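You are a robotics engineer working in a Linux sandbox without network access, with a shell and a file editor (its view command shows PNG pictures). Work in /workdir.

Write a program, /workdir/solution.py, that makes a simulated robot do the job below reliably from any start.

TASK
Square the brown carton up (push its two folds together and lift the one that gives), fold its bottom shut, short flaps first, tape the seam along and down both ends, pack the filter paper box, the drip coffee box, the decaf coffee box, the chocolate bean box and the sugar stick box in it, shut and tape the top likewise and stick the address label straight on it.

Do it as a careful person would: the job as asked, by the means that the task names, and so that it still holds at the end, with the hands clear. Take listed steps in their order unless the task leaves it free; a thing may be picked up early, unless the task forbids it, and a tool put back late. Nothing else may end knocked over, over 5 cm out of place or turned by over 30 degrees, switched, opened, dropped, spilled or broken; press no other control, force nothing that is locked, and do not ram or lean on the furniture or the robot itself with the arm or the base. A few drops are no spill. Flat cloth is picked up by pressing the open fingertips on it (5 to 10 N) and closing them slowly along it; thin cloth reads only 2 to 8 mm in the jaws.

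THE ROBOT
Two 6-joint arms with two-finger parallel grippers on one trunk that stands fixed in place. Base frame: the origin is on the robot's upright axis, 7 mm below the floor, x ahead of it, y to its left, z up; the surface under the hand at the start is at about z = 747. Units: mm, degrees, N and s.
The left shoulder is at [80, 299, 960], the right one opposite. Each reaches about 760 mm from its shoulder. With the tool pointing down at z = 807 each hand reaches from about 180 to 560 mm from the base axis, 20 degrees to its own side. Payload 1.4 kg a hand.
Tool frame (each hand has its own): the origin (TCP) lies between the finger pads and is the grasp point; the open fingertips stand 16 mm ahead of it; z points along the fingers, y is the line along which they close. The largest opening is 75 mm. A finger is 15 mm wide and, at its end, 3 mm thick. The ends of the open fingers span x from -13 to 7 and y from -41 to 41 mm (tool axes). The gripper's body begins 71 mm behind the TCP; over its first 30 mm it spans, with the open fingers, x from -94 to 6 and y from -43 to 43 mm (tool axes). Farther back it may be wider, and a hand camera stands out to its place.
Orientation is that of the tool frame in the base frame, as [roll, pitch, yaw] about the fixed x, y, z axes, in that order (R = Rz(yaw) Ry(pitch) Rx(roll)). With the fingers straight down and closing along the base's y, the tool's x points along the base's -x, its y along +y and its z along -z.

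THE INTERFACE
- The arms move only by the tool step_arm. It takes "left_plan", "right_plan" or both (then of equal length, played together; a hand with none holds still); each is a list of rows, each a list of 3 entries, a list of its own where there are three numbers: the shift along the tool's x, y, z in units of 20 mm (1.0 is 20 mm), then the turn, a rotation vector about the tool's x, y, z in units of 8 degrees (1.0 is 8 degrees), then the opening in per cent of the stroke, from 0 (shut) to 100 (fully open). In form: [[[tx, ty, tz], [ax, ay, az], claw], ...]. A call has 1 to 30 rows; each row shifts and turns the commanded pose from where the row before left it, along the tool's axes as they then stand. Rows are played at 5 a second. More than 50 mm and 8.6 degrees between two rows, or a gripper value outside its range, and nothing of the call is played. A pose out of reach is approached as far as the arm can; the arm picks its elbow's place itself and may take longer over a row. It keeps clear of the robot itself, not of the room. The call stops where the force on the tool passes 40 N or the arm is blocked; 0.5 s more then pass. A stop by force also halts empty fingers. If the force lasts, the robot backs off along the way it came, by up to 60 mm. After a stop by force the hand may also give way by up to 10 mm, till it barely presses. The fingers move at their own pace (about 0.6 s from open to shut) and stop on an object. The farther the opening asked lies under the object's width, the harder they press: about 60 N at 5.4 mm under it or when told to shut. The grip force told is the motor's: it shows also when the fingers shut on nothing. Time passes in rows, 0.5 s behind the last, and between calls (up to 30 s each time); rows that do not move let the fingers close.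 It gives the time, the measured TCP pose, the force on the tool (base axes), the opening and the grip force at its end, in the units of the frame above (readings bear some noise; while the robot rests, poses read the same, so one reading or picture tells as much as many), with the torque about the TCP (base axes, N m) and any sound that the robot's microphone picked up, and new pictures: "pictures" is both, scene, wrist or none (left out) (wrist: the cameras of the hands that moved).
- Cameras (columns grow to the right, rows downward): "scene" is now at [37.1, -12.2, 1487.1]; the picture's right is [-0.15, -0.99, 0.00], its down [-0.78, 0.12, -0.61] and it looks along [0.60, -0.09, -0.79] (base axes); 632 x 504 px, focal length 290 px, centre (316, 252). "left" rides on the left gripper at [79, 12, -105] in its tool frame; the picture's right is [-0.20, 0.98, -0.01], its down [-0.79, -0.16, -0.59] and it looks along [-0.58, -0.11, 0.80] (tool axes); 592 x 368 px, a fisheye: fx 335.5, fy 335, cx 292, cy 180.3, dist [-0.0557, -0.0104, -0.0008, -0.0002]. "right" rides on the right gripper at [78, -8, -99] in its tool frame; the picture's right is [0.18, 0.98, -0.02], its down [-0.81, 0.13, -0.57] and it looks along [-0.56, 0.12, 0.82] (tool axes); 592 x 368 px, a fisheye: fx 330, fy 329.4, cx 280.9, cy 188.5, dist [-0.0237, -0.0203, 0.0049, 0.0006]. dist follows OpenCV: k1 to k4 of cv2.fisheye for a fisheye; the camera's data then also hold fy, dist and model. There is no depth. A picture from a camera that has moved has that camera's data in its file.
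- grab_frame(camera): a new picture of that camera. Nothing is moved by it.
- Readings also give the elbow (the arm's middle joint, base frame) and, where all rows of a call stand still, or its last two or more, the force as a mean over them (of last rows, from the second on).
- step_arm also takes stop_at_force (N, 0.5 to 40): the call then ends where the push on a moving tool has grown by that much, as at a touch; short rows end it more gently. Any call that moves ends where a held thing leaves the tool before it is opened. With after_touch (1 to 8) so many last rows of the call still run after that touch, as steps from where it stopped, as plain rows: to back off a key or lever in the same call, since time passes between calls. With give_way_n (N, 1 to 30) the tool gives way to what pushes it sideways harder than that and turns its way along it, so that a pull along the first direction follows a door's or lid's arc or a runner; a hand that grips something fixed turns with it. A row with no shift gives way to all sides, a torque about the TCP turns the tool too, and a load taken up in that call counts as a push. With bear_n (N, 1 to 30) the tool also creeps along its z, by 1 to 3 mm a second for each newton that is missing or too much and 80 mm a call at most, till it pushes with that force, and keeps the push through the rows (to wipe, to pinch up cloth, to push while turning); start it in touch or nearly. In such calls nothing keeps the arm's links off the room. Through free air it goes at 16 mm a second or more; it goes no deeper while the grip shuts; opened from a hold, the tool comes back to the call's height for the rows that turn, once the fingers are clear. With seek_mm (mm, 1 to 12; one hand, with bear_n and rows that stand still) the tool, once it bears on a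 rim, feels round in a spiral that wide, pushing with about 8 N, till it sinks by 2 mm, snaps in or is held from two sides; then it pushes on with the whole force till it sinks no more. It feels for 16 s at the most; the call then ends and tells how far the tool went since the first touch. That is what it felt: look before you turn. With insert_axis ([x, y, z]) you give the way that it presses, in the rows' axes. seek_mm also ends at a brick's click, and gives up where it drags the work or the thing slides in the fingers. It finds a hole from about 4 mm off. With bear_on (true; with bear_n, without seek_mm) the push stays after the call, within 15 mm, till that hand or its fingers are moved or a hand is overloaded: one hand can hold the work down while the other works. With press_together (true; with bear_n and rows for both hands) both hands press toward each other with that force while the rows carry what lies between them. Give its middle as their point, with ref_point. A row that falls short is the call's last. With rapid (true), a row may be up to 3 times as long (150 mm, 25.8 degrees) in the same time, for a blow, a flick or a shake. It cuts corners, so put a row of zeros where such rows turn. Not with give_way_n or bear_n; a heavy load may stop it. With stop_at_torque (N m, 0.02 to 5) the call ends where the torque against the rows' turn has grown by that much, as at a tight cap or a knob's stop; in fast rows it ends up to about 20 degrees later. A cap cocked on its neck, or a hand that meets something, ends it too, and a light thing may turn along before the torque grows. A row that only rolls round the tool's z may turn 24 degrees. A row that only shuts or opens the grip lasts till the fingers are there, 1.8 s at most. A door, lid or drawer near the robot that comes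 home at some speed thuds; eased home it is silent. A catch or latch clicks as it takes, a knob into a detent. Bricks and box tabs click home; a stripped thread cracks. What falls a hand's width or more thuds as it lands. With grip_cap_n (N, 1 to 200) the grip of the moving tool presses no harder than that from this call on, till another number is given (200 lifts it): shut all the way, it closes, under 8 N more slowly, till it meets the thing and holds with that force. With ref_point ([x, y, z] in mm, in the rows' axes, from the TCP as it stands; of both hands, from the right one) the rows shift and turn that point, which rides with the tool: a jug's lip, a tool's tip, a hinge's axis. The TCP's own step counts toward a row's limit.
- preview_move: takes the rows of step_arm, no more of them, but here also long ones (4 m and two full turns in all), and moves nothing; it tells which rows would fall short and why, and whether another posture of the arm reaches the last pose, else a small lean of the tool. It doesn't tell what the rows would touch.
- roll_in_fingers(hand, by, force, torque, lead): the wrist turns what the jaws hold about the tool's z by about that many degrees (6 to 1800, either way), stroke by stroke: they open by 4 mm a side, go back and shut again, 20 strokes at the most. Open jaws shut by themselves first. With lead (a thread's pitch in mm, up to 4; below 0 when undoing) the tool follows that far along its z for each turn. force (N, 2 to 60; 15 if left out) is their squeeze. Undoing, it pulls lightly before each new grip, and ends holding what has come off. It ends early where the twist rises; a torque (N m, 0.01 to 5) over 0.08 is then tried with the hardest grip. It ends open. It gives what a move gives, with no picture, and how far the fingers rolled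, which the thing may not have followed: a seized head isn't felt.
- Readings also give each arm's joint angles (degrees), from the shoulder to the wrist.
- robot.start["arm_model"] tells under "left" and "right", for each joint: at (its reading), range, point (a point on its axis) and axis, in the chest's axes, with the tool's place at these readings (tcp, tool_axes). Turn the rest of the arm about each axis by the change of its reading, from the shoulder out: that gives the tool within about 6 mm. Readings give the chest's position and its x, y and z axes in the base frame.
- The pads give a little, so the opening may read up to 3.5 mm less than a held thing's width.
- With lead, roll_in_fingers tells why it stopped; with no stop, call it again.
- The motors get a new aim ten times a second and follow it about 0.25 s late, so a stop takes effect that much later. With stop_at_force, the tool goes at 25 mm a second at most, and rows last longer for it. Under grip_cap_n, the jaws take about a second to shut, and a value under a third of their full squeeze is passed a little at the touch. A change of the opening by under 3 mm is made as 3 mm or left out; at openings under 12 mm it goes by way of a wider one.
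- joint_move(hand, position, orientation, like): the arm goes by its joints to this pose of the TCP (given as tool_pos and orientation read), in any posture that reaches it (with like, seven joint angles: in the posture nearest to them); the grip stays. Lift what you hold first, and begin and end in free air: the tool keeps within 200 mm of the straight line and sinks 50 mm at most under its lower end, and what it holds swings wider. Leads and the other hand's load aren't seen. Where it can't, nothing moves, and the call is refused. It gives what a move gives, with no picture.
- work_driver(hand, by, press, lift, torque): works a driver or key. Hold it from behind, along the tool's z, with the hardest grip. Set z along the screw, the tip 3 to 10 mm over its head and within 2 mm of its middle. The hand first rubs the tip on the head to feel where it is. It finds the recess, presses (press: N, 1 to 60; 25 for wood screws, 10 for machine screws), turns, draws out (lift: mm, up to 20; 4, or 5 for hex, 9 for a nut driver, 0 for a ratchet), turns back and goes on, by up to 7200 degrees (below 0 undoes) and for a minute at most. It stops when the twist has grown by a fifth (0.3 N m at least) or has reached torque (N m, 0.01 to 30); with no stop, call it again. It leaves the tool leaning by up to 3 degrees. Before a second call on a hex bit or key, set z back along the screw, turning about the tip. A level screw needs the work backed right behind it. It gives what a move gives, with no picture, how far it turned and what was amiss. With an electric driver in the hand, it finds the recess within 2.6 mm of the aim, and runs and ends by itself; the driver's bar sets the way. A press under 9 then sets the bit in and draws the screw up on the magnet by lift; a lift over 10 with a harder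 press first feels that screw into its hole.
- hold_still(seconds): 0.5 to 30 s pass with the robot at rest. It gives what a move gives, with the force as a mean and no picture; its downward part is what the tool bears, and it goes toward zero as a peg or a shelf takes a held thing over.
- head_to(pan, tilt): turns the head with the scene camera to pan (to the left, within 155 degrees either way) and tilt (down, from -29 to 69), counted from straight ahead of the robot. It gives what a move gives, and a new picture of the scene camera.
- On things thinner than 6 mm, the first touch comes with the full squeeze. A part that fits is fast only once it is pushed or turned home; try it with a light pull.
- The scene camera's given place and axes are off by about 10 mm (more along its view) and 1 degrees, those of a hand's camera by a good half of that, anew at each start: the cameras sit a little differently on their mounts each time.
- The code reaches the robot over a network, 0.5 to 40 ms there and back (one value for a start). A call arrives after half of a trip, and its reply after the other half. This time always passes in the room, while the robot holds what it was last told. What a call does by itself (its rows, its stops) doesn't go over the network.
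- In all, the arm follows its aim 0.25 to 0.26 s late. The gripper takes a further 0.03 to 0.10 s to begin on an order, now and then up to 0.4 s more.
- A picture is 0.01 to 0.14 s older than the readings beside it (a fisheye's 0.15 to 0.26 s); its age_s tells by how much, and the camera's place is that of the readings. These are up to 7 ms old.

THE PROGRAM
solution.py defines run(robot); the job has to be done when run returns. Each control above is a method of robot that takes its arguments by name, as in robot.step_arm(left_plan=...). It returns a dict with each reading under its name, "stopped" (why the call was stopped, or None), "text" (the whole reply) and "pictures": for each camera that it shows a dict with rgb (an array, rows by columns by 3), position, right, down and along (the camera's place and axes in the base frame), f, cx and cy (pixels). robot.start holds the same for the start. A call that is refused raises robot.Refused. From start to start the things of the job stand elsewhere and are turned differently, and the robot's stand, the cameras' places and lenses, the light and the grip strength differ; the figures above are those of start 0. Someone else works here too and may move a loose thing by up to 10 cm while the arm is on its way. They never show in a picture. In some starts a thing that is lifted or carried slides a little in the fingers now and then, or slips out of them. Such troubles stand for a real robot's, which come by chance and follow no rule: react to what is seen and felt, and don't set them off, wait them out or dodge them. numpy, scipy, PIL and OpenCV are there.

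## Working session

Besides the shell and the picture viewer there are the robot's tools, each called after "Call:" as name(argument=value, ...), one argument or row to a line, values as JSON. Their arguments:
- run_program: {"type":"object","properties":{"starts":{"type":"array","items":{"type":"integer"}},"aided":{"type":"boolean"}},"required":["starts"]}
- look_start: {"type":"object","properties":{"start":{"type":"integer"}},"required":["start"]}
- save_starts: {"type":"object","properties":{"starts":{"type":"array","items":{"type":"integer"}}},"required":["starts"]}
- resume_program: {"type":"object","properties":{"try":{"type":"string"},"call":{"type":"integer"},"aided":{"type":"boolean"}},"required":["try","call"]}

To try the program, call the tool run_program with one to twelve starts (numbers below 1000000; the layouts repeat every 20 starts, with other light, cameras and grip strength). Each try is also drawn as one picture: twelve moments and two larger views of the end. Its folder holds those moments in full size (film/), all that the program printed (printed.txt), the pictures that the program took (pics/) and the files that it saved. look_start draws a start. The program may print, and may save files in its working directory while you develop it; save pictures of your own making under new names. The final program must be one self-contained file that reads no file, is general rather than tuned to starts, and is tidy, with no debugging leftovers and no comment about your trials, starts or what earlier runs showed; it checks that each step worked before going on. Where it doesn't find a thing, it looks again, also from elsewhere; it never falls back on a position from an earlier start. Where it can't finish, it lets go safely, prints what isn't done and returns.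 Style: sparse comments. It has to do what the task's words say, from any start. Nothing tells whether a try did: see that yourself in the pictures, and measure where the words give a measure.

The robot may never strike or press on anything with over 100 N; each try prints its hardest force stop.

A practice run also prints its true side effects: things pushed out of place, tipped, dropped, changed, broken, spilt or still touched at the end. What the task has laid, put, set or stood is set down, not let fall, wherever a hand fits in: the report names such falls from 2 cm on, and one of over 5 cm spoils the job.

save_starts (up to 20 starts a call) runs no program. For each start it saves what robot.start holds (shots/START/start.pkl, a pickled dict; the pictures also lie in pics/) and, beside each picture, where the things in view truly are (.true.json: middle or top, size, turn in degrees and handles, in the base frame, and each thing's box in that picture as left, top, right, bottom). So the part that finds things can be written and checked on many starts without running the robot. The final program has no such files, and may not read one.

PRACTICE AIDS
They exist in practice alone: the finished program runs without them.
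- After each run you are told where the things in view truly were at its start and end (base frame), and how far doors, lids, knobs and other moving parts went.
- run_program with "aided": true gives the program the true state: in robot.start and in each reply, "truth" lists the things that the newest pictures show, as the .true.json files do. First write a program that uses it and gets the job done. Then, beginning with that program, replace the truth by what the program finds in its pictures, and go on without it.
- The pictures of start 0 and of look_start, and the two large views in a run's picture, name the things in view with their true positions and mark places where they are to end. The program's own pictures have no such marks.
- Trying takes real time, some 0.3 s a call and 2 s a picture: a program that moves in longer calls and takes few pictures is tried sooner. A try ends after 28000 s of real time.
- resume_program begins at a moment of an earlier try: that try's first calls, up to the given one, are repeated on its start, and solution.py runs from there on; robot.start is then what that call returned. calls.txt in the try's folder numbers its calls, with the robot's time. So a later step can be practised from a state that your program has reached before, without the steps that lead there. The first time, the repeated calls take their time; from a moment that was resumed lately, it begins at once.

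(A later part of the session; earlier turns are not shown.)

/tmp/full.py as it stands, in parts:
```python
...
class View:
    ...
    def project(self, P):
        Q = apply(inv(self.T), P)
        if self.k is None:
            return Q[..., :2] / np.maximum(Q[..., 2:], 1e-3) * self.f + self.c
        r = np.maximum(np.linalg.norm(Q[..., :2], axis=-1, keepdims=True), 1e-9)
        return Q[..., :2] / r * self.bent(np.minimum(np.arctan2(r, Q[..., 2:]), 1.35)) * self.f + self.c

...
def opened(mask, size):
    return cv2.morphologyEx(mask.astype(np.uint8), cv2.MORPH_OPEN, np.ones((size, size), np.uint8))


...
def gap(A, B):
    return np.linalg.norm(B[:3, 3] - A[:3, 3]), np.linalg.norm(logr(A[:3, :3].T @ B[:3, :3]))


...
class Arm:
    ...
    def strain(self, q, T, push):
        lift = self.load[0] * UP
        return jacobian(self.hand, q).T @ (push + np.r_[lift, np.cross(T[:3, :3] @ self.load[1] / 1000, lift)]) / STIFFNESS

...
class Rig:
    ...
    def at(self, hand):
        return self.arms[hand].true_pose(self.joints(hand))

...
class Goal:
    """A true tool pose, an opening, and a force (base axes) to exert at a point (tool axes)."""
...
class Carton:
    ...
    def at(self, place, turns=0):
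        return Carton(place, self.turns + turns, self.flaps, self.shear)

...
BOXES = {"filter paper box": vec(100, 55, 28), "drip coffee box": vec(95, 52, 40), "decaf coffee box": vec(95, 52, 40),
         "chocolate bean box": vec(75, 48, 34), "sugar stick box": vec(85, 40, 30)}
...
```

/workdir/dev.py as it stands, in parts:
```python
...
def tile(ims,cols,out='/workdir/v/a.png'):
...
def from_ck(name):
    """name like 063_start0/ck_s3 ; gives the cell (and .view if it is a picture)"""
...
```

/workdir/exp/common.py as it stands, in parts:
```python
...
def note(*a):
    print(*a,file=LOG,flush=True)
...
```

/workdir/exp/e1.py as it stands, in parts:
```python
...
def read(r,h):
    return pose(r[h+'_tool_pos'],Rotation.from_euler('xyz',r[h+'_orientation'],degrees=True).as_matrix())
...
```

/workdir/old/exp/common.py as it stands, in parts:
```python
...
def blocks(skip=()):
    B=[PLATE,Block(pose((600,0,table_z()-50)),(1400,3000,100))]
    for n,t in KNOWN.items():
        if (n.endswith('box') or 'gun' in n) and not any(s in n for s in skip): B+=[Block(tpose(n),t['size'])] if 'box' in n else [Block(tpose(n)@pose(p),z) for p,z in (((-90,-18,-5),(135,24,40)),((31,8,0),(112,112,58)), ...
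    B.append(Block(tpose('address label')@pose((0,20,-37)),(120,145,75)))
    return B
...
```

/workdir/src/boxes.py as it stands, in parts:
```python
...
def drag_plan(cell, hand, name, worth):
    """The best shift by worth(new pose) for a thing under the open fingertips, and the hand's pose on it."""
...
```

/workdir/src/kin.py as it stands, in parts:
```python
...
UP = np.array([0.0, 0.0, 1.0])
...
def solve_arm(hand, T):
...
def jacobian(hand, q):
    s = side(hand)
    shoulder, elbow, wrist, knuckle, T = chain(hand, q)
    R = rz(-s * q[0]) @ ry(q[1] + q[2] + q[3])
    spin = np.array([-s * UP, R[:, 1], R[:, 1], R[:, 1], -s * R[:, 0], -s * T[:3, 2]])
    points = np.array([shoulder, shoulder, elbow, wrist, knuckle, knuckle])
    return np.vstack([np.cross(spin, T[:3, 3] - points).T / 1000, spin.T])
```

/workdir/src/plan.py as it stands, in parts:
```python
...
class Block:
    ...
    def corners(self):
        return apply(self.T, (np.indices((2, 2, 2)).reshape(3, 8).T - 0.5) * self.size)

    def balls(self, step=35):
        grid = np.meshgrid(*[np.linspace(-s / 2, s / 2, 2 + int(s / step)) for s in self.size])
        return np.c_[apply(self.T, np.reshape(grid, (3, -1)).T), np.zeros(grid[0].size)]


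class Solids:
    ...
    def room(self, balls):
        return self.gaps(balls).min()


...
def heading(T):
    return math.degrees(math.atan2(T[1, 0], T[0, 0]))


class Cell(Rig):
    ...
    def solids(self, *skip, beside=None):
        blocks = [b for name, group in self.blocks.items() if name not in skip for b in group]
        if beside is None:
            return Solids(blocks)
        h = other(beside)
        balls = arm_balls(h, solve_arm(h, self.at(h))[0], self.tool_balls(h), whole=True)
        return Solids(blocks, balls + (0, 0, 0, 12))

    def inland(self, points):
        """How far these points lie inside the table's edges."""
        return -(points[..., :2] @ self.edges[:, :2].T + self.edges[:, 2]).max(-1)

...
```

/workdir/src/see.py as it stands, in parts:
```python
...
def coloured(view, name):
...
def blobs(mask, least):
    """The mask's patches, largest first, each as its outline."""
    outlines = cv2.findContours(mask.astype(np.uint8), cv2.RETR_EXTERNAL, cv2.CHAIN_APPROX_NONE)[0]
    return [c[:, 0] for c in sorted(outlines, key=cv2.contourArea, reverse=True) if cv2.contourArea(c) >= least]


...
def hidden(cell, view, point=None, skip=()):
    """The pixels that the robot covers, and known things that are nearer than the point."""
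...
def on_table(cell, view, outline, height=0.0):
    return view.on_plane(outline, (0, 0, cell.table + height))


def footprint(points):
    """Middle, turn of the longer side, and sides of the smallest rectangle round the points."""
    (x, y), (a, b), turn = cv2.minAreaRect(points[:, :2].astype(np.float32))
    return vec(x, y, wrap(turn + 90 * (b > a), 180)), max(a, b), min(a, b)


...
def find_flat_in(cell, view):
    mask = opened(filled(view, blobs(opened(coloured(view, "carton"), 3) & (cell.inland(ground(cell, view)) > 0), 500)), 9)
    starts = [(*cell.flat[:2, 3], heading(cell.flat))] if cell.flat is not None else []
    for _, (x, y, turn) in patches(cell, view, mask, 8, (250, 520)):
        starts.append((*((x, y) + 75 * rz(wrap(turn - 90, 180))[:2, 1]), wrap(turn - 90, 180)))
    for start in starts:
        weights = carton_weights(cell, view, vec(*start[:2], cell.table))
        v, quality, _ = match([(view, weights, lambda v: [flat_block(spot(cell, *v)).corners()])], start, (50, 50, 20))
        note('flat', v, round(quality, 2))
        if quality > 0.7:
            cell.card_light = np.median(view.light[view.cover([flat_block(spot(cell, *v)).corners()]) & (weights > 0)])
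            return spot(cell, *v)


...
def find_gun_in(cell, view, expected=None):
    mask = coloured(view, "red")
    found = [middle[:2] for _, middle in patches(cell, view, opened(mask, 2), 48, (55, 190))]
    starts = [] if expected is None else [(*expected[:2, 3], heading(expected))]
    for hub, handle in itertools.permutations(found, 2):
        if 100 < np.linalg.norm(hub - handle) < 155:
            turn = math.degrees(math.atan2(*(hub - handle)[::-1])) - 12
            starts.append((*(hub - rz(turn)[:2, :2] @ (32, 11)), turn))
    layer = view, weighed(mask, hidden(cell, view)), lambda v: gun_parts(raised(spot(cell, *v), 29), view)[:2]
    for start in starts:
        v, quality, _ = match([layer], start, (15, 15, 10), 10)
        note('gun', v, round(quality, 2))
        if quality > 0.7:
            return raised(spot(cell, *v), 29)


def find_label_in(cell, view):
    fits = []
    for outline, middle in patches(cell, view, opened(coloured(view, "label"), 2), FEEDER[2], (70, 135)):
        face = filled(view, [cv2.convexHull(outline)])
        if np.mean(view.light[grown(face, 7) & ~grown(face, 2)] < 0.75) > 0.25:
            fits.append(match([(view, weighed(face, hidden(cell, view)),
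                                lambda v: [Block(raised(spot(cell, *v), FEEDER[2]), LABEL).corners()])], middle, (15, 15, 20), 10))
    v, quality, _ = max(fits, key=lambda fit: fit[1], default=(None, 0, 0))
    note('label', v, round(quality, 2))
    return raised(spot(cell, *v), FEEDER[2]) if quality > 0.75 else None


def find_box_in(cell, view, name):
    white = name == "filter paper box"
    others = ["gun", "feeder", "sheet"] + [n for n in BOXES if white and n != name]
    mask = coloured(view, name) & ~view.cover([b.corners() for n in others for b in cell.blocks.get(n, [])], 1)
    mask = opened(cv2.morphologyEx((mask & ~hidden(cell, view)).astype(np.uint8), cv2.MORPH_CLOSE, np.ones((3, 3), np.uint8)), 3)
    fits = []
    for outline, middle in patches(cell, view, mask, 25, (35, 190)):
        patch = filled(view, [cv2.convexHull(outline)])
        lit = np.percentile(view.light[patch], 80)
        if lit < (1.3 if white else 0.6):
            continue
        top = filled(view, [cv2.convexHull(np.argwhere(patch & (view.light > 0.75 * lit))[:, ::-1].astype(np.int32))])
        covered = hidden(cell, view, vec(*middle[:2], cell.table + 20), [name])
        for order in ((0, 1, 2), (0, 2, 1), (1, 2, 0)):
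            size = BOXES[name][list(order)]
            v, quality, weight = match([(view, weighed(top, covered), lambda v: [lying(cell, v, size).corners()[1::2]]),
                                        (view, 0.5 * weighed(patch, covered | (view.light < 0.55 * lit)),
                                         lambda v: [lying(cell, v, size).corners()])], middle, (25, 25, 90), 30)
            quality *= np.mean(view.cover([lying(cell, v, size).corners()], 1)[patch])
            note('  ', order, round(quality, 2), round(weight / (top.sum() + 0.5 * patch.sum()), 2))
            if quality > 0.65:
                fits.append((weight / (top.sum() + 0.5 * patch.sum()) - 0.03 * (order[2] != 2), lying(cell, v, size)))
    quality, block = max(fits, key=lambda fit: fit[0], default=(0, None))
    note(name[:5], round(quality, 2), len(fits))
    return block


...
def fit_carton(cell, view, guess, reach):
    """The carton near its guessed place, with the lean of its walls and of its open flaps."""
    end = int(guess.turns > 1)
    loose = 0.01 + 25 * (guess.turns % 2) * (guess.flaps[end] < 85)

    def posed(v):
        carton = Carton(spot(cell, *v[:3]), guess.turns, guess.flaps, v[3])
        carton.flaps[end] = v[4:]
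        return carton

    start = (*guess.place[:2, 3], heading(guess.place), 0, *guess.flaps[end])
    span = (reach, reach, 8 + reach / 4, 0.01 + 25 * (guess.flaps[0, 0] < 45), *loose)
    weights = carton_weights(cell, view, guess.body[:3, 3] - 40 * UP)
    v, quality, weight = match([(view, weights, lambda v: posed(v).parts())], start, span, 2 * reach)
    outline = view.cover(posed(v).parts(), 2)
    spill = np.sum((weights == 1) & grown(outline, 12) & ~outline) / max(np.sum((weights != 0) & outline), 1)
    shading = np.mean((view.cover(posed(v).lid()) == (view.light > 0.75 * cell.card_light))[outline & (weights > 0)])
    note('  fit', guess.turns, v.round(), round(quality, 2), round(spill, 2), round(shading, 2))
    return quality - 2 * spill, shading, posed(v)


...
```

```bash
cd /workdir && cat dev.py | head -90; for s in 8 1; do echo "== $s"; cut -c1-170 runs/066_start$s/log.txt | head -70; done
```

```text
import sys,pickle,json,glob,os
for f in open('/workdir/src/ORDER').read().split():
    exec(open(f'/workdir/src/{f}.py').read())
from PIL import Image
np.set_printoptions(precision=2,suppress=True,linewidth=200)
def load(png):
    d=json.load(open(png[:-4]+'.json'));d['rgb']=np.array(Image.open(png).convert('RGB'));return View(d)
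def tile(ims,cols,out='/workdir/v/a.png'):
    h=max(i.shape[0] for i in ims);w=max(i.shape[1] for i in ims)
    cols=min(cols,len(ims))
    W=np.zeros((h*((len(ims)+cols-1)//cols),w*cols,3),np.uint8)
    for k,i in enumerate(ims):
        if i.ndim==2:i=np.dstack([i]*3)
        W[(k//cols)*h:(k//cols)*h+i.shape[0],(k%cols)*w:(k%cols)*w+i.shape[1]]=i
    Image.fromarray(W).save(out)

def note(*a): print(*a)
class FakeRobot:
    def __init__(s,n): s.start=pickle.load(open(f'/workdir/shots/{n}/start.pkl','rb'))
def load_views(f):
    out=[]
    for d in pickle.load(open(f,'rb')):
        v=View.__new__(View);v.__dict__.update(d);out.append(v)
    return out
def true_things(s):
    return {t['name']:t for c in ('scene','left','right') for t in json.load(open(f'/workdir/shots/{s}/pics/000_{c}.true.json'))['things']}

def ortho(v,F,xr,yr,z,s=3,grid=20):
    X,Y=np.meshgrid(np.arange(xr[0],xr[1],1/s),np.arange(yr[1],yr[0],-1/s))
    P=apply(F,np.dstack([X,Y,np.full_like(X,z)]))
    uv=v.project(P).astype(np.float32)
    im=cv2.remap(v.rgb,uv[...,0],uv[...,1],cv2.INTER_CUBIC)
    im=(255*(im/255.)**0.7).astype(np.uint8)
    if grid:
        for x in range(-(-xr[0]//grid)*grid,xr[1],grid):
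            cv2.putText(im,str(x),(int((x-xr[0])*s)-10,10),0,0.35,(255,255,0))
            for y in range(-(-yr[0]//grid)*grid,yr[1],grid):
                cv2.circle(im,(int((x-xr[0])*s),int((yr[1]-y)*s)),1,(0,255,0),-1)
                cv2.putText(im,str(y),(0,int((yr[1]-y)*s)+4),0,0.35,(255,255,0))
    return im
def use_cal(s):
    d=pickle.load(open(f'/workdir/cal/{s}.pkl','rb'))
    for h in HANDS: ZERO[h],_,FOOTING[h]=d[h]
    return d
def layout(s,boxes=True):
    K=json.load(open(f'/workdir/cal/{s}_truth.json'))
    if isinstance(K,list): K={t['name']:t for t in K}
    K={**true_things(s),**K}
    tp=lambda n:pose(K[n]['centre'],rz(K[n]['yaw']))
    c=Cell.__new__(Cell);c.table=min(t['foot_top_z'][0] for n,t in K.items() if n.endswith('box'))
    c.blocks={'trunk':TRUNK,'table':[Block(pose((600,0,c.table-50)),(1400,3000,100))]}
    for n,t in K.items():
        if n.endswith('box') and boxes: c.blocks[n]=[Block(tp(n),t['size'])]
    c.gun_home=tp('red tape gun');c.blocks['gun']=gun_blocks(c.gun_home)
    c.blocks['feeder']=[Block(tp('address label')@pose((0,20,-37)),(120,145,75))]
    k=K['brown carton inside'];c.flat=pose((*k['top'][:2],c.table),rz(k['yaw']+90))@pose((44.5,0,0))
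    if boxes: c.blocks['carton']=[Block(c.flat@pose((0,-75,6)),(253,372,12))]
    c.K=K;return c
def from_ck(name):
    """name like 063_start0/ck_s3 ; gives the cell (and .view if it is a picture)"""
    os.environ['DRY']=os.environ['KEEP']='1';d=os.getcwd();os.chdir('/tmp/dry_start0')
    if 'back_' not in globals(): exec(open('/workdir/exp/common.py').read().replace("LOG=open('log.txt','w')","LOG=sys.stdout"),globals())
    os.chdir(d)
    if not name: return
    class F(FakeRobot):
        r={}
        def put(s,*a):pass
    c,x=resumed(F(0),(name if name[0]=='/' else '/workdir/runs/'+name)+'.pkl')
    if 'view' in x: c.view=x['view'];c.view.rgb=cv2.imdecode(x['png'],1)
    return c
def why(c,h,T,balls,skip=()):
    q,m=solve_arm(h,T);B=arm_balls(h,q,balls);W=arm_balls(h,q,balls,True)
    g={n:Solids(bl).gaps(B) for n,bl in c.blocks.items() if n not in skip}
    n=min(g,key=lambda n:g[n].min());i=g[n].argmin()
    print(q.round(),round(m),n,round(g[n].min()),i,(B[i]-(0,0,c.table,0)).round(),T[:3,2].round(2),'self',round(Solids([],W[-6:]).room(W[:len(balls)])))
IMS=[]
def spy(size=260,only=None):
    """draw every match() into IMS"""
    global match
    M=match
    def match(layers,*a):
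        out=M(layers,*a);v=out[0]
        view,w,shape=layers[-1];P=view.project(np.vstack(shape(v)));c=(P.max(0)+P.min(0))/2;r=np.ptp(P,axis=0).max()*0.72;k=size/(2*r)
        A=np.array([[k,0,(r-c[0])*k],[0,k,(r-c[1])*k]])
        for im,sh in [((255*(view.rgb/255.)**0.7).astype(np.uint8),shape)]+[(np.dstack([(w*100+128).astype(np.uint8)]*3),sh) for _,w,sh in layers][:only]:
            im=cv2.warpAffine(im,A,(size,size),flags=cv2.INTER_NEAREST)
            for p in sh(v): cv2.polylines(im,[cv2.convexHull(((view.project(p)-c+r)*k).round().astype(np.int32))],True,(0,255,0))
            IMS.append(im)
        return out
== 8
STEP 0 look the table over call 0 t 0 04:48 cpu 0
calibration [  2.2  -6.  -12.5   0.4   0.2   0.   -2.2   0.8   3.8   0.6   0.2   0.2   0.2   0.3   0.   -1.4   0.8   0.7  -5.4  -2.    0.4   0.   -0.2  -1.8  -0.4   7.3  
   0.7  -1.4  10.7  -0.6  -2.6  -0.2   0. ] miss 0.2579858623549779 tips [ 0.  -0.4 -0.9 -0.5  0.4 -0.3 -0.3 -0.2  0.4] 483
sheet [740.  -46.5  -3.7] 1.0
STEP 1 make room call 55 t 71 04:50 cpu 8
gun [ 427.  -214.4  160.6] -0.14
gun [ 468.4 -220.8  -16.1] 0.97
label None 0
label None 0
label None 0
label None 0
label [ 428.  -427.4   68. ] -0.51
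label None 0
label None 0
label None 0
TROUBLE the address label is nowhere to be seen make_room:2324 find_things:1307 see_label:1277 look_for:1220
gun [ 430.4 -215.4  159.6] -0.13
gun [ 468.3 -220.7  -16.1] 0.97
label None 0
label None 0
label [ 492.8 -527.4   -2.4] 0.93
flat [496.7 170.  -24.7] 0.92
   (0, 1, 2) 0.98 0.88
   (0, 2, 1) 0.99 0.77
   (1, 2, 0) 0.95 0.54
sugar 0.88 3
   (0, 1, 2) 0.99 0.83
   (0, 2, 1) 0.97 0.73
   (1, 2, 0) 0.83 0.54
choco 0.83 3
   (0, 1, 2) 1.0 0.71
   (0, 2, 1) 1.0 0.63
   (1, 2, 0) 0.72 0.29
decaf 0.71 3
   (0, 1, 2) 0.94 0.84
   (0, 2, 1) 0.97 0.75
   (1, 2, 0) 0.94 0.55
drip  0.84 3
   (0, 1, 2) 0.79 0.63
   (0, 2, 1) 0.72 0.43
   (1, 2, 0) 0.75 0.35
   (0, 1, 2) 0.99 0.86
   (0, 2, 1) 0.95 0.61
   (1, 2, 0) 0.7 0.4
filte 0.86 6
   (0, 1, 2) 0.98 0.88
   (0, 2, 1) 0.98 0.77
   (1, 2, 0) 0.94 0.54
sugar 0.88 3
   (0, 1, 2) 0.99 0.82
   (0, 2, 1) 0.98 0.72
   (1, 2, 0) 0.82 0.54
choco 0.82 3
   (0, 1, 2) 1.0 0.72
   (0, 2, 1) 1.0 0.63
   (1, 2, 0) 0.7 0.29
decaf 0.72 3
   (0, 1, 2) 0.94 0.84
   (0, 2, 1) 0.97 0.75
   (1, 2, 0) 0.94 0.55
drip  0.84 3
   (0, 1, 2) 0.78 0.62
   (0, 2, 1) 0.71 0.43
   (1, 2, 0) 0.74 0.35
   (0, 1, 2) 0.99 0.86
   (0, 2, 1) 0.96 0.61
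   (1, 2, 0) 0.72 0.4
filte 0.86 6
shift filter paper box None -1 None
shift chocolate bean box None -1 None
== 1
STEP 0 look the table over call 0 t 0 04:48 cpu 0
calibration [-3.2 -3.6  2.7 -0.3  0.1 -0.6 -4.8  2.4 -3.2  0.3 -0.6 -0.5  0.2  0.4  0.1 -1.5  0.  -5.  -3.3 -3.2 -0.1  0.1 -0.4 -0.6  0.2  4.   0.2 -0.   0.3  0.2  0.3 -0
 -0.2] miss 0.2721004244758156 tips [ 0.  -0.9 -0.4 -0.6 -0.3  0.1  0.   0.4 -0.2] 478
sheet [633.7  52.1   5.4] 1.0
STEP 1 make room call 55 t 72 04:50 cpu 10
gun [ 387.3 -239.8 -185.1] 0.01
gun [ 434.  -234.4    3.3] 0.97
label [109.1 422.2  55.3] 0.61
label [110.  421.5  58.4] 0.59
label [114.6 401.8  66.1] 0.56
label [ 365.2 -384.6    4.4] 1.0
flat [354.   98.2   5.8] 0.95
   (0, 1, 2) 0.86 0.87
   (0, 2, 1) 0.88 0.78
   (1, 2, 0) 0.68 0.49
sugar 0.87 3
   (0, 1, 2) 0.99 0.89
   (0, 2, 1) 0.91 0.72
   (1, 2, 0) 0.95 0.62
choco 0.89 3
   (0, 1, 2) 1.0 0.84
   (0, 2, 1) 0.98 0.72
   (1, 2, 0) 0.83 0.49
decaf 0.84 3
   (0, 1, 2) 0.96 0.86
   (0, 2, 1) 0.97 0.78
   (1, 2, 0) 0.96 0.55
drip  0.86 3
   (0, 1, 2) 0.98 0.91
   (0, 2, 1) 0.89 0.62
   (1, 2, 0) 0.74 0.44
filte 0.91 3
   (0, 1, 2) 0.86 0.87
   (0, 2, 1) 0.88 0.77
   (1, 2, 0) 0.69 0.49
sugar 0.87 3
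   (0, 1, 2) 0.99 0.89
   (0, 2, 1) 0.91 0.72
   (1, 2, 0) 0.94 0.62
choco 0.89 3
   (0, 1, 2) 1.0 0.83
   (0, 2, 1) 0.98 0.7
   (1, 2, 0) 0.83 0.47
decaf 0.83 3
   (0, 1, 2) 0.96 0.86
   (0, 2, 1) 0.97 0.78
   (1, 2, 0) 0.95 0.55
drip  0.86 3
   (0, 1, 2) 0.98 0.91
   (0, 2, 1) 0.89 0.62
   (1, 2, 0) 0.74 0.44
filte 0.91 3
shift sugar stick box left 8 [ 26.  -25.   -0.8  10.5   0.9   0.3 575.2 430.  -56.2]
   (0, 1, 2) 0.44 0.71
   (0, 2, 1) 0.55 0.72
   (1, 2, 0) 0.43 0.72
   (0, 1, 2) -0.53 -1.25
   (0, 2, 1) -0.48 -0.79
   (1, 2, 0) 0.0 0.05
sugar 0 0
   (0, 1, 2) 0.82 0.87
   (0, 2, 1) 0.84 0.79
   (1, 2, 0) 0.77 0.56
sugar 0.87 3
  hover [ 1. -0.  0.] 1
    sugar [ 1. -1. -9.] -1 tilt 11 
    sugar [-5.  0. -0.] 0 tilt 0 
   (0, 1, 2) 0.98 0.85
   (0, 2, 1) 0.98 0.76
   (1, 2, 0) 0.68 0.34
```

```bash
cd /workdir && sed -i "s/note('  ', order/vnote('  ', order/; s/note(name\[:5\], round(quality, 2), len(fits))/vnote(name[:5], round(quality, 2), len(fits))/; s/note('gun', v/vnote('gun', v/; s/note('label', v, round/vnote('label', v, round/; s/note('flat', v/vnote('flat', v/; s/note('  fit'/vnote('  fit'/" src/see.py && cat >> exp/common.py <<'E'
def vnote(*a):
    if 'KEEP' in os.environ: note(*a)
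E
cat >> dev.py <<'E'
def vnote(*a): print(*a)
E
cat L; for s in 8 1 12 0 2; do echo "== $s"; grep -vE '^   \([012], |^(sugar|choco|decaf|drip |filte) [0-9]|^(gun|label|flat) |^  fit' runs/066_start$s/log.txt | tail -n +5 | cut -c1-150 | head -60; done
```

```text
#!/bin/bash
cd /workdir; for D in $(ls -d runs/* | tail -${1:-1}); do echo $D; cut -c1-${2:-260} $D/log.txt; done
== 8
STEP 1 make room call 55 t 71 04:50 cpu 8
TROUBLE the address label is nowhere to be seen make_room:2324 find_things:1307 see_label:1277 look_for:1220
shift filter paper box None -1 None
shift chocolate bean box None -1 None
shift decaf coffee box None -1 None
drag chocolate bean box left [-147.  136.    0.]
shift filter paper box None -1 None
shift decaf coffee box None -1 None
shift chocolate bean box None -1 None
drag decaf coffee box left [-176.  -33.    0.]
  !call 95 stopped in row 18 (left hand): the force on the tool passed its limit at 180 N (the readin
TROUBLE stopped in row 18 (left hand): the force on the tool passed its limit at 180 N (the readings are from after the stop); the commanded pose is n
TROUBLE the address label is nowhere to be seen make_room:2324 find_things:1307 see_label:1277 look_for:1220
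GAVE UP
== 1
STEP 1 make room call 55 t 72 04:50 cpu 10
shift sugar stick box left 8 [ 26.  -25.   -0.8  10.5   0.9   0.3 575.2 430.  -56.2]
  hover [ 1. -0.  0.] 1
    sugar [ 1. -1. -9.] -1 tilt 11 
    sugar [-5.  0. -0.] 0 tilt 0 
shift filter paper box left 21 [ 17.9   6.    1.   11.4  -1.    0.  440.  530.  -50. ]
  hover [17. -2.  0.] 1
TROUBLE the filter paper box is not where it was make_room:2328 clear_boxes:2148 <genexpr>:2148 shift_box:2079
shift filter paper box left 21 [ 17.9   6.    1.   11.4  -1.    0.  440.  530.  -50. ]
  hover [17. -2.  0.] 0
TROUBLE the filter paper box is not where it was make_room:2328 clear_boxes:2148 <genexpr>:2148 shift_box:2079
shift filter paper box left 21 [ 17.9   6.    1.   11.4  -1.    0.  440.  530.  -50. ]
  hover [15. -0.  0.] 1
TROUBLE the filter paper box is not where it was make_room:2328 clear_boxes:2148 <genexpr>:2148 shift_box:2079
GAVE UP
== 12
STEP 1 make room call 55 t 71 04:50 cpu 10
shift chocolate bean box left 18 [ -0.7  -6.5  -0.6   5.   -1.    0.  540.  430.  -75. ]
  hover [-29. -16.  20.] -84
TROUBLE the chocolate bean box is not where it was make_room:2328 clear_boxes:2148 <genexpr>:2148 shift_box:2079
shift chocolate bean box left 18 [  1.7  -4.6  -0.6   2.5  -1.    0.  490.  430.  -50. ]
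  hover [-28. -15.  20.] -84
TROUBLE the chocolate bean box is not where it was make_room:2328 clear_boxes:2148 <genexpr>:2148 shift_box:2079
shift chocolate bean box left 18 [  1.7  -4.6  -0.6   2.5  -1.    0.  490.  430.  -50. ]
  hover [-28. -16.  20.] -85
TROUBLE the chocolate bean box is not where it was make_room:2328 clear_boxes:2148 <genexpr>:2148 shift_box:2079
GAVE UP
== 0
STEP 1 make room call 55 t 72 04:50 cpu 9
shift chocolate bean box left 56 [-10.5  24.1  -0.6  10.6   1.    0.  490.  430.  100. ]
  hover [-2.  1.  0.] 1
    choco [ 4. -1. -8.] -2 tilt 3 
    choco [-5.  2. -2.] -2 tilt 0 
shift drip coffee box left 23 [-22.7  28.   -0.8  -2.5  -1.    0.  340.  480.    0. ]
  hover [-2.  1.  0.] -2
    drip  [ 4.  1. -6.] 0 tilt 2 
  !call 85 stopped in row 6 (left hand): the held thing left the tool; the commanded pose is now the 
TROUBLE stopped in row 6 (left hand): the held thing left the tool; the commanded pose is now the measured one make_room:2328 clear_boxes:2148 <genexp
shift drip coffee box left 20 [ 26.    0.4   0.7  -5.8  -1.    0.  340.  480.   50. ]
  hover [  6. -10.  -6.] 0
TROUBLE the drip coffee box is not where it was make_room:2328 clear_boxes:2148 <genexpr>:2148 shift_box:2079
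shift drip coffee box left 19 [ 26.   -4.5   0.7 -10.6  -1.    0.  340.  480.   50. ]
  hover None None
TROUBLE the drip coffee box is not where it was make_room:2328 clear_boxes:2148 <genexpr>:2148 shift_box:2079
GAVE UP
== 2
STEP 1 make room call 55 t 72 04:50 cpu 10
shift chocolate bean box left 19 [-22.7  28.   -0.8  -2.5  -1.    0.  340.  480.  100. ]
  hover [-5. -1.  0.] 0
    choco [ 8.  1. -1.] 2 tilt 1 
    choco [12.  3. -1.] 3 tilt 0 
shift sugar stick box left 26 [ -1.2   6.3  -0.2   2.1  -1.    0.  490.  480.  -50. ]
  hover [-1.  2.  0.] 0
    sugar [ 1. -1. -3.] 0 tilt 0 
    sugar [ 0.  0. -1.] 0 tilt 0 
left []
STEP 2 square the carton call 92 t 143 04:51 cpu 26
dragged t=160 l[399 141 757] e[-7 -2 -3] F[3 -4 7] o40 r[433 -70 759] e[-4 1 0] F[3 -1 5] o40  C[411 113 732] y-82 t0 bw=178 
square 14 [-22.  -0.  11.  -0. -35.  15.  43.  -0.]
{'left': np.float64(0.5076004777555454), 'right': np.float64(0.8961351927738406)}
open t=186 l[389 222 748] e[1 -4 3] F[-4 24 0] o0 r[449 -136 775] e[4 11 1] F[5 -24 4] o0  C[413 112 732] y-81 t0 bw=168 
90 t=193 l[391 202 748] e[-1 -2 0] F[0 2 0] o0 r[420 -9 893] e[-1 12 -2] F[-3 -6 3] o0  C[414  84 735] y-83 t1 bw=82 
over t=205 r[398 88 839] e[-5 3 -8] F[-1 -3 3] o0  C[409 108 732] y-84 t0 bw=45 
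STEP 3 turn its bottom up call 122 t 216 04:52 cpu 31
carton@123 0 [408.  98.] 6 off [-4. 14.] -3 shear 1 [ 0. -0.] err [-1. -7.] 0 tilt 0
hug [408.  98.] 6 16
carton@134 1 [433.  99.] 5 off [ 5. -2.] -1 shear -2 [5. 8.] err [4. 2.] -1 tilt 90
carton@135 1 [433.  98.] 5 off [-0. -1.] 0 shear -1 [4. 8.] err [4. 1.] -1 tilt 90
carton@147 1 [461. 133.] -1 off [-1. -2.] 1 shear -1 [7. 8.] err [4. 0.] -1 tilt 90
STEP 4 fold the bottom call 147 t 282 04:53 cpu 38
carton@148 1 [461. 132.] 0 off [-0. -1.] 0 shear -1 [5. 7.] err [ 4. -1.] 0 tilt 90
flap 90.0 24 [12. -2. 51.]
flap -90.0 25 [12.  0. 55.]
short t=310 l[450 231 863] e[-8 0 -4] F[-2 -5 2] o1 r[453 34 868] e[-4 2 1] F[-1 3 1] o0  C[381 136 857] y-90 t90 bw=92 lbf=168 rbf=166 
carton@161 1 [460. 128.] 1 off [-1. -3.] 1 shear 0 [90.  4.] err [ 1. -5.] 1 tilt 90
flap 0 25 [-8. 15. 50.  0.]
flap 180 25 [61. 60.]
  !call 165  right hand out of reach, : row 1 (row 1: the arm would meet the other arm; short by 3.0 mm and 0.0 degrees)
TROUBLE an arm fell short of its goal shut_flaps:2360 fold_flaps:1759 push_flaps:1709 move:380
carton@170 1 [449. 128.] 2 off [-11.  -0.] 1 shear 0 [90.  7.] err [ 2. -6.] 0 tilt 90
carton@178 1 [472. 130.] 1 off [13. -5.] 3 shear 0 [90.  8.] err [ 3. -5.] 0 tilt 90
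carton@186 1 [476. 127.] 1 off [11. -8.] 3 shear 0 [90.  8.] err [ 3. -5.] 0 tilt 90
carton@194 1 [473. 131.] 1 off [ 8. -5.] 3 shear 0 [90.  9.] err [ 4. -5.] 0 tilt 90
carton@202 1 [472. 128.] 1 off [ 8. -7.] 3 shear 0 [90.  6.] err [ 1. -6.] 0 tilt 90
flap 90.0 25 [12. -2. 54.]
flap -90.0 25 [12.  0. 55.]
short t=487 l[458 227 872] e[-9 -1 4] F[-2 -4 1] o0 r[467 28 869] e[-3 -1 1] F[-2 3 2] o0  C[395 128 857] y-88 t90 bw=92 lbf=168 rbf=166 
carton@215 1 [476. 124.] 2 off [ 4. -4.] 1 shear 0 [90.  7.] err [ 3. -5.] 0 tilt 90
flap 0 25 [-9. 15. 50.  0.]
flap 180 25 [64. 60.]
long t=527 l[497 131 923] e[0 -1 1] F[-3 0 2] o0 r[445 127 920] e[0 4 1] F[1 0 5] o60  C[405 131 857] y-87 t90 bbf=91 bw=93 fbf=90 lbf=102 rbf=101 
flap 0 25 [-9. 15. 50.  0.]
flap 180 25 [64. 60.]
STEP 5 tape the bottom call 225 t 544 04:57 cpu 66
carton@226 1 [482. 128.] 2 off [7. 4.] 0 shear 0 [90. 64.] err [ 0. -4.] -1 tilt 90
steady 36 80 [  4.3 -18.  -29.6  49.4  35.7  10.7]
carton@235 1 [430. 131.] 0 off [-35.  -5.] 2 shear 0 [90. 90.] err [ 1. -2.] -2 tilt 90
steady 48 95 [  7.1 -33.5 -22.6 102.7  29.5 157.2]
  held [-1.8  0.   2.8 -1.  -1.4 -0.4] 0.87
  held [11.2 -1.6  3.2 -1.7  0.4 -2.6] 0.92
steady 44 95 [  7.5 -42.  -50.8  89.6  22.3 163.5]
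(-130.5, -48) [ 5. -1.  3.] [0. 0. 0.] [0. 0. 0.] [-1.  1. -6.]
(-130.5, -48) [ 3. -0.  3.] [-0.   1.2 -1.2] [0. 0. 0.] [ 0.  1. -4.]
  !call 271  heard: rip
(-125.5, -48) [10.  1.  4.] [ 0.   1.2 -1.2] [0. 0. 0.] [-1.  5. -6.]
(-125.5, -48) [1. 1. 4.] [ 0.   1.2 -1.2] [10.  0.  0.] [-1.  6. -5.]
```

```bash
cd /workdir && grep -vE '^   \([012], |^(sugar|choco|decaf|drip |filte) [0-9]|^(gun|label|flat) |^  fit' runs/066_start2/log.txt | tail -n +65 | grep -vE '^\(|heard: (rip(, )?)+$' | cut -c1-190 | head -50; grep -n 'call 95' runs/066_start8/log.txt | cut -c1-400; sed -n 92,98p runs/066_start8/calls.txt | cut -c1-200; cat runs/066_start8/printed.txt | cut -c1-400
```

```text
  !call 289  heard: snap
TROUBLE the tape gun's roller has lost its way on the carton tape_seam:2367 run_tape:1936 lead:1861
  !call 293  heard: snap
  held [-4.5  1.   0.4 -2.8  1.6  0.8] 0.87
  held [ 4.  -1.8 -2.6 -1.1 -0.6 -1.9] 0.94
carton@321 1 [429. 135.] 2 off [-2.  4.] 1 shear 0 [90. 90.] err [-0. -5.] 0 tilt 90
steady 46 100 [  8.2 -19.3 -13.3  59.   24.8 -15.7]
  held [-0.7 -0.6 -1.1 -1.1 -1.1 -1.4] 0.86
  held [ 4.5 -1.   1.7 -1.8  0.6 -2.3] 0.94
steady 48 100 [  8.8 -33.2 -31.  105.6  28.3 153.7]
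  !call 368  heard: snap, rip
  !call 372  heard: snap, rip
TROUBLE the tape gun's roller has lost its way on the carton tape_seam:2367 run_tape:1936 lead:1861
  !call 376  heard: snap
  held [-1.7 -0.6  0.3 -2.5  0.7  0.3] 0.92
  held [ 0.6 -0.7 -0.8 -2.4 -0.3 -1.6] 0.92
carton@404 1 [429. 144.] 2 off [1. 9.] 0 shear 0 [90. 90.] err [ 0. -5.] -1 tilt 90
steady 47 100 [  8.2 -17.9 -24.8  40.2  24.3 -22.4]
  held [-0.6 -1.  -1.1 -1.9 -1.4 -1.6] 0.87
  held [ 6.9 -1.2  1.2 -1.1  0.7 -2.5] 0.94
steady 47 100 [  8.9   1.9 -39.5  33.1  29.2  -8.1]
TROUBLE the tape gun's roller has lost its way on the carton tape_seam:2367 run_tape:1936 lead:1861
  !call 457  heard: snap
  held [-5.9 -0.1  0.6 -2.2  0.9  0.1] 0.91
  held [ 0.9 -0.6 -2.7 -1.  -0.5 -1.9] 0.89
GAVE UP
100:  !call 95 stopped in row 18 (left hand): the force on the tool passed its limit at 180 N (the readin
92 152.8 s step_arm
93 153.5 s step_arm
94 154.2 s step_arm
95 158.3 s step_arm
96 159.0 s joint_move
97 162.6 s step_arm
98 162.6 s grab_frame
Trouble: the address label is nowhere to be seen.
Trouble: stopped in row 18 (left hand): the force on the tool passed its limit at 180 N (the readings are from after the stop); the commanded pose is now the measured one.
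Trouble: the address label is nowhere to be seen.
```

```bash
cd /workdir && ls runs/066_start8 runs/066_start8/film | tr '\n' ' '; ls runs/066_start8/pics | grep png | tail -32 | tr '\n' ' '; cat mont.py | head -20
```

```text
runs/066_start8: calls.txt ck_s0.pkl ck_s1.pkl ck_v100.pkl ck_v102.pkl ck_v104.pkl ck_v106.pkl ck_v108.pkl ck_v111.pkl ck_v113.pkl ck_v55.pkl ck_v56.pkl ck_v57.pkl ck_v58.pkl ck_v60.pkl ck_v62.pkl ck_v64.pkl ck_v66.pkl ck_v69.pkl ck_v71.pkl ck_v74.pkl ck_v75.pkl ck_v76.pkl ck_v78.pkl ck_v80.pkl ck_v81.pkl ck_v82.pkl ck_v90.pkl ck_v98.pkl ck_v99.pkl film film.png log.txt pics printed.txt solution.py  runs/066_start8/film: 00_0s.png 01_8s.png 02_34s.png 03_71s.png 04_80s.png 05_104s.png 06_105s.png 07_123s.png 08_163s.png 09_166s.png 10_176s.png 11_190s.png 068_scene.png 069_scene.png 070_scene.png 071_scene.png 072_scene.png 074_left.png 077_left.png 081_right.png 083_right.png 086_scene.png 087_scene.png 088_scene.png 089_scene.png 090_scene.png 091_scene.png 092_scene.png 093_scene.png 094_scene.png 095_scene.png 106_scene.png 116_scene.png 117_scene.png 118_scene.png 119_scene.png 120_scene.png 121_scene.png 122_scene.png 124_left.png 126_left.png 130_right.png 132_right.png 135_scene.png import sys,glob
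from PIL import Image,ImageDraw
def mont(files,out='/workdir/v/a.png',cols=3,scale=1.0,rot=False):
    ims=[Image.open(f).convert('RGB') for f in files]
    if rot: ims=[i.rotate(180) if 'scene' not in f and 'film' not in f else i for i,f in zip(ims,files)]
    ims=[i.resize((int(i.width*scale),int(i.height*scale)),Image.LANCZOS) for i in ims]
    w=max(i.width for i in ims);h=max(i.height for i in ims)
    cols=min(cols,len(ims))
    W=Image.new('RGB',(w*cols,h*((len(ims)+cols-1)//cols)))
    for k,(i,f) in enumerate(zip(ims,files)):
        ImageDraw.Draw(i).text((3,3),f.split('/')[-1][:-4],fill=(255,255,0))
        W.paste(i,((k%cols)*w,(k//cols)*h))
    W.save(out)
if __name__=='__main__':
    a=sys.argv[1:];kw={}
    while a and '=' in a[0]:
        k,v=a.pop(0).split('=');kw[k]=v if k=='out' else eval(v)
    mont(a,**kw)
```

```bash
cd /workdir && python3 mont.py cols=2 runs/066_start8/pics/{095,106,116}_scene.png runs/066_start8/film/08_163s.png
```

```text
(no output)
```

View /workdir/v/a.png

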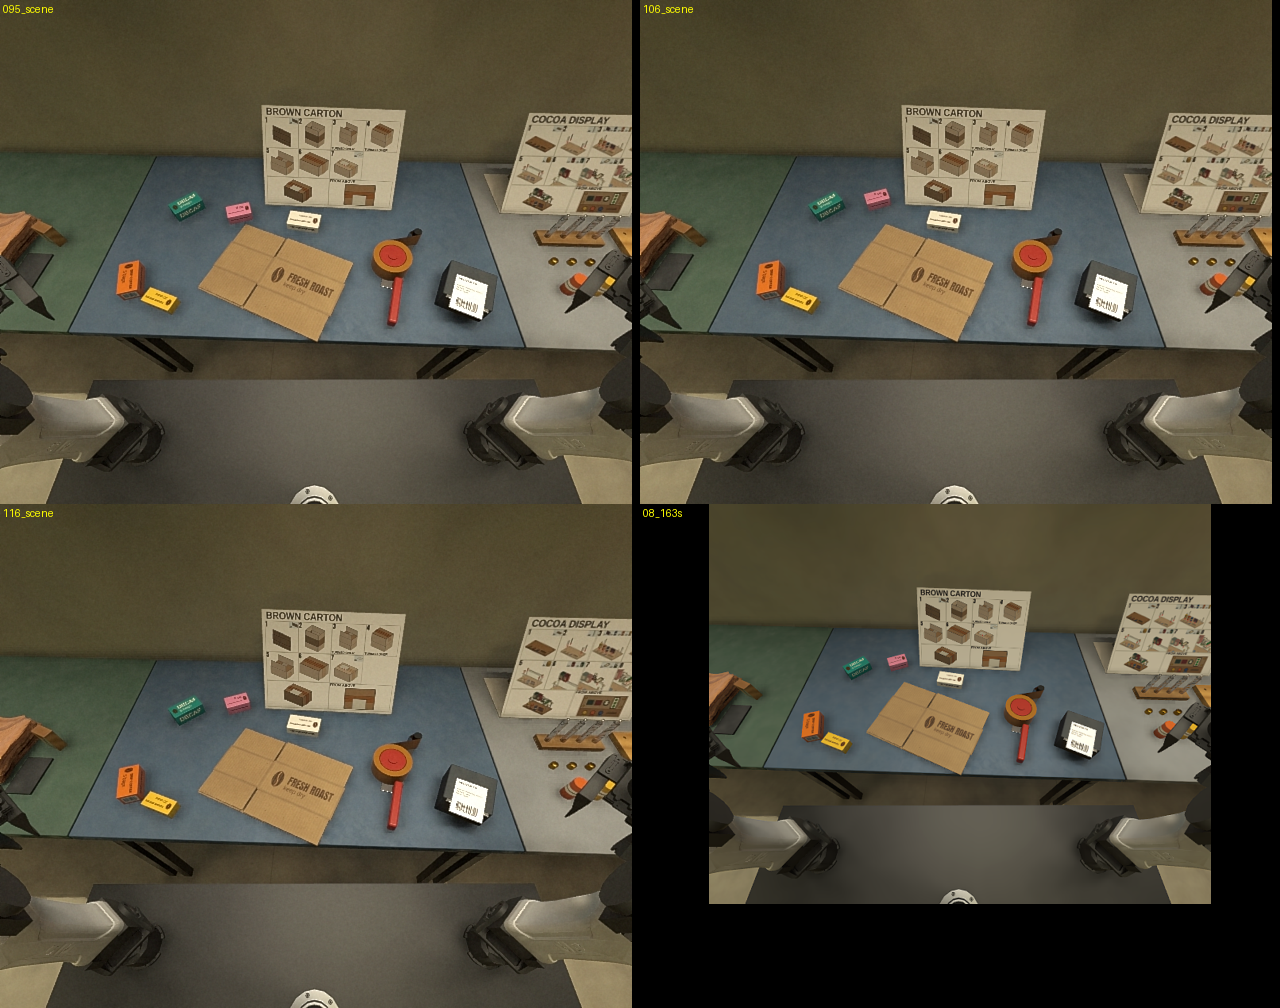

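```bash
cd /workdir && sed -n 75,147p src/kin.py; cat > /tmp/a.py <<'E'
exec(open('/workdir/dev.py').read())
for ck,name in (('ck_v82','chocolate bean box'),('ck_v90','decaf coffee box')):
    c=from_ck('066_start8/'+ck)
    vnote=lambda *a:0
    for n in BOXES: c.blocks[n]=[find_box_in(c,c.view,n)]
    block, others = c.blocks[name][0], c.solids(name, "table")
    def worth(B):
        far = np.hypot(*(B[:2, 3] - (60, 300)))
        return -max(far - 490, 260 - far, 0) + 2 * min(others.room(Block(B, block.size).balls(25)) - 30, 0)
    value, T, shift = drag_plan(c, "left", name, worth)
    print(block.T[:3,3],heading(block.T),T[:3,3],T[:3,2],solve_arm('left',T),shift,c.table)
    q=solve_arm('left',T)[0];print(np.linalg.svd(jacobian('left',q))[1], c.arms['left'].strain(q,T,Goal(T,push=-20*UP).push))
c=from_ck('066_start8/ck_v57');v=c.view
m=coloured(v,'label');print(v.white,np.percentile(v.light[285:315,455:480],(10,50,90)),np.percentile(abs(v.tint[285:315,455:480]),(10,50,90)))
for o in blobs(opened(m,2),12):
    f=footprint(on_table(c,v,o,75));print(o.mean(0),f,c.inland(f[0]))
E
python3 /tmp/a.py | head -30
```

```text
FOOTING = {hand: np.eye(4) for hand in HANDS}
ZERO = {hand: np.zeros(6) for hand in HANDS}


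def side(hand):
    return 1.0 if hand == "left" else -1.0


def other(hand):
    return "right" if hand == "left" else "left"


def rx(deg):
    c, s = math.cos(math.radians(deg)), math.sin(math.radians(deg))
    return np.array([[1, 0, 0], [0, c, -s], [0, s, c]])


def ry(deg):
    c, s = math.cos(math.radians(deg)), math.sin(math.radians(deg))
    return np.array([[c, 0, s], [0, 1, 0], [-s, 0, c]])


def rz(deg):
    c, s = math.cos(math.radians(deg)), math.sin(math.radians(deg))
    return np.array([[c, -s, 0], [s, c, 0], [0, 0, 1]])


def foot(hand):
    return vec(60, 300 * side(hand), 960)


def chain(hand, q):
    """Shoulder, elbow, wrist, knuckle and tool pose at these joint angles."""
    s = side(hand)
    R = FOOTING[hand][:3, :3] @ rz(-s * q[0])
    shoulder = apply(FOOTING[hand], foot(hand)) + 20 * R[:, 0]
    elbow = shoulder + UPPER * (R @ ry(q[1]))[:, 2]
    wrist = elbow + FORE * (R @ ry(q[1] + q[2] - FORE_BEND))[:, 2]
    R = R @ ry(q[1] + q[2] + q[3])
    knuckle = wrist + WRIST * R[:, 2]
    R = R @ rx(-s * (q[4] - 90)) @ rz(-s * q[5])
    return shoulder, elbow, wrist, knuckle, pose(knuckle + R @ vec(OFFSET, 0, REACH), R)


def solve_arm(hand, T):
    s, F = side(hand), FOOTING[hand]
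    R = F[:3, :3].T @ T[:3, :3]
    k = (T[:3, 3] - F[:3, 3]) @ F[:3, :3] - R @ vec(OFFSET, 0, REACH) - foot(hand)
    turn = math.atan2(k[1], k[0])
    c, n = math.cos(turn), math.sin(turn)
    L = np.array([[c, n, 0], [-n, c, 0], [0, 0, 1]]) @ R
    swing = -math.asin(max(-1.0, min(1.0, L[1, 2])))
    pitch = math.atan2(L[0, 2], L[2, 2]) % (2 * math.pi)
    roll = math.atan2(L[1, 0], L[1, 1])
    r = math.hypot(k[0], k[1]) - 20 - WRIST * math.sin(pitch)
    h = k[2] - WRIST * math.cos(pitch)
    d = math.hypot(r, h)
    cos_bend = (d * d - UPPER ** 2 - FORE ** 2) / (2 * UPPER * FORE)
    bend = math.acos(max(-1.0, min(1.0, cos_bend)))
    lean = math.atan2(r, h) - math.atan2(FORE * math.sin(bend), UPPER + FORE * math.cos(bend))
    q = np.degrees([-s * turn, lean, bend, pitch - lean - bend, -s * swing, -s * roll])
    q += (0, 0, FORE_BEND, -FORE_BEND, 90, 0)
    read = q - ZERO[hand]
    return q, min((read - LIMITS[:, 0]).min(), (LIMITS[:, 1] - read).min(), (UPPER + FORE - 4 - d) / 2)


def jacobian(hand, q):
    s = side(hand)
    shoulder, elbow, wrist, knuckle, T = chain(hand, q)
    R = rz(-s * q[0]) @ ry(q[1] + q[2] + q[3])
    spin = np.array([-s * UP, R[:, 1], R[:, 1], R[:, 1], -s * R[:, 0], -s * T[:3, 2]])
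    points = np.array([shoulder, shoulder, elbow, wrist, knuckle, knuckle])
    return np.vstack([np.cross(spin, T[:3, 3] - points).T / 1000, spin.T])
[692.4 241.7 751.2] 104.31478224304811 [695.9 232.4 784.7] [ 0.7  0.1 -0.7] (array([  8.2,  74.8,  38.6,  27.3, 102.8,  15. ]), 4.037406582397608) [-147.1  136.3    0. ] 734.1571541380033
[1.9 1.5 1.  0.4 0.3 0. ] [ 0.   9.1  5.4 14.9 -2.6  0. ]
[719.5 414.7 754.2] -48.80017681200762 [725.7 415.1 789.7] [ 0.7  0.2 -0.6] (array([-8.9, 77.2, 38. , 15.3, 95.4,  4.3]), 3.738392784716808) [-176.4  -33.     0. ] 734.1571541380033
[1.9 1.5 1.  0.4 0.3 0. ] [ 0.   9.6  5.9 19.2 -1.   0. ]
(np.complex64(0.071308374-0.18116903j), np.float32(96.70374), np.complex64(-0.18050003+0.21288347j)) [1.8 2.5 2.6] [0.1 0.2 0.2]
[332.4 156.8] (array([929. , -63.8,  86.5]), 565.0599975585938, 535.3606567382812) 48.292478172038386
[581.9 172.3] (array([ 895.4, -901.6,  -30.5]), 780.3505859375, 340.958984375) -351.1969898716958
[549.8 299.8] (array([ 366.8, -619.5,   86.6]), 266.446044921875, 261.2265625) -87.68838228677532
[471.8 297.6] (array([ 369.1, -391.2,  -17.8]), 99.27456665039062, 79.66014099121094) 103.56550481844226
[526.8 412.2] (array([ 116.5, -431.4,  -53.6]), 92.888427734375, 32.95378112792969) -147.9031696552366
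[ 98.5 409.7] (array([119.9, 432.4,  59.2]), 106.470947265625, 31.425647735595703) -174.51980015486663
[305.  220.6] (array([614.4,  26.3,  79.2]), 94.99190521240234, 54.036869049072266) 334.65381634708376
[315.3 496.4] (array([-18. ,  -3.6,  89.9]), 75.14620208740234, 22.116010665893555) -296.15986440389315
[358.4 204.7] (array([ 681.7, -132.1,  -90. ]), 52.678955078125, 45.84341049194336) 293.0926221474151
[595.9 182.6] (array([ 775.1, -913.6,   53. ]), 37.14042663574219, 29.218271255493164) -367.40317850374913
[570.5 274.4] (array([ 428.3, -668.1,   81.2]), 30.29143524169922, 18.26297378540039) -134.1005972450996
[316.8 110.6] (array([1189.9,   -9.2,  -65. ]), 91.10991668701172, 36.80712127685547) -210.45646875775435
[581.6 395. ] (array([ 142.6, -554.7,  -80.5]), 20.52893829345703, 9.931394577026367) -120.20225577306991
[315.  501.6] (array([-27. ,  -2.8,  89.9]), 31.388402938842773, 4.068966865539551) -305.20786071279036
[597.6 119.5] (array([ 1127.4, -1102.8,   -44. ]), 60.102237701416016, 16.293689727783203) -579.5881879124917
[586.7 274.9] (array([ 427.4, -709. ,   78. ]), 22.10934066772461, 13.481523513793945) -174.9954889593456
[292.7 108.6] (array([1197.9,   87.3,  -89.8]), 60.84529113769531, 14.36318588256836) -215.06248190208646
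```

```bash
cd /workdir && cat > /tmp/a.py <<'E'
exec(open('/workdir/dev.py').read())
ims=[]
for s in (0,1,2,12):
    for f in sorted(glob.glob(f'runs/066_start{s}/ck_v*.pkl'),key=lambda f:int(f.split('_v')[1][:-4])):
        n=int(f.split('_v')[1][:-4])
        if s==2 and n>92: break
        c=from_ck(f[5:-4]);v=c.view
        if v.camera!='left': continue
        im=(255*(v.rgb/255.)**0.7).astype(np.uint8)
        name=min(BOXES,key=lambda n:gap(c.blocks[n][0].T,c.at('left'))[0] if n in c.blocks else 1e9)
        for sl in (slice(None),slice(1,None,2)):
            cv2.polylines(im,[cv2.convexHull(v.project(c.blocks[name][0].corners()[sl]).round().astype(np.int32))],True,(0,255,0))
        cv2.drawContours(im,blobs(hidden(c,v),5),-1,(255,0,0))
        im=cv2.resize(im,None,fx=.6,fy=.6);cv2.putText(im,f'{s}/{n}',(3,12),0,.4,(255,255,0));ims.append(im)
tile(ims,4)
E
python3 /tmp/a.py | head -30
```

```text
(no output)
```

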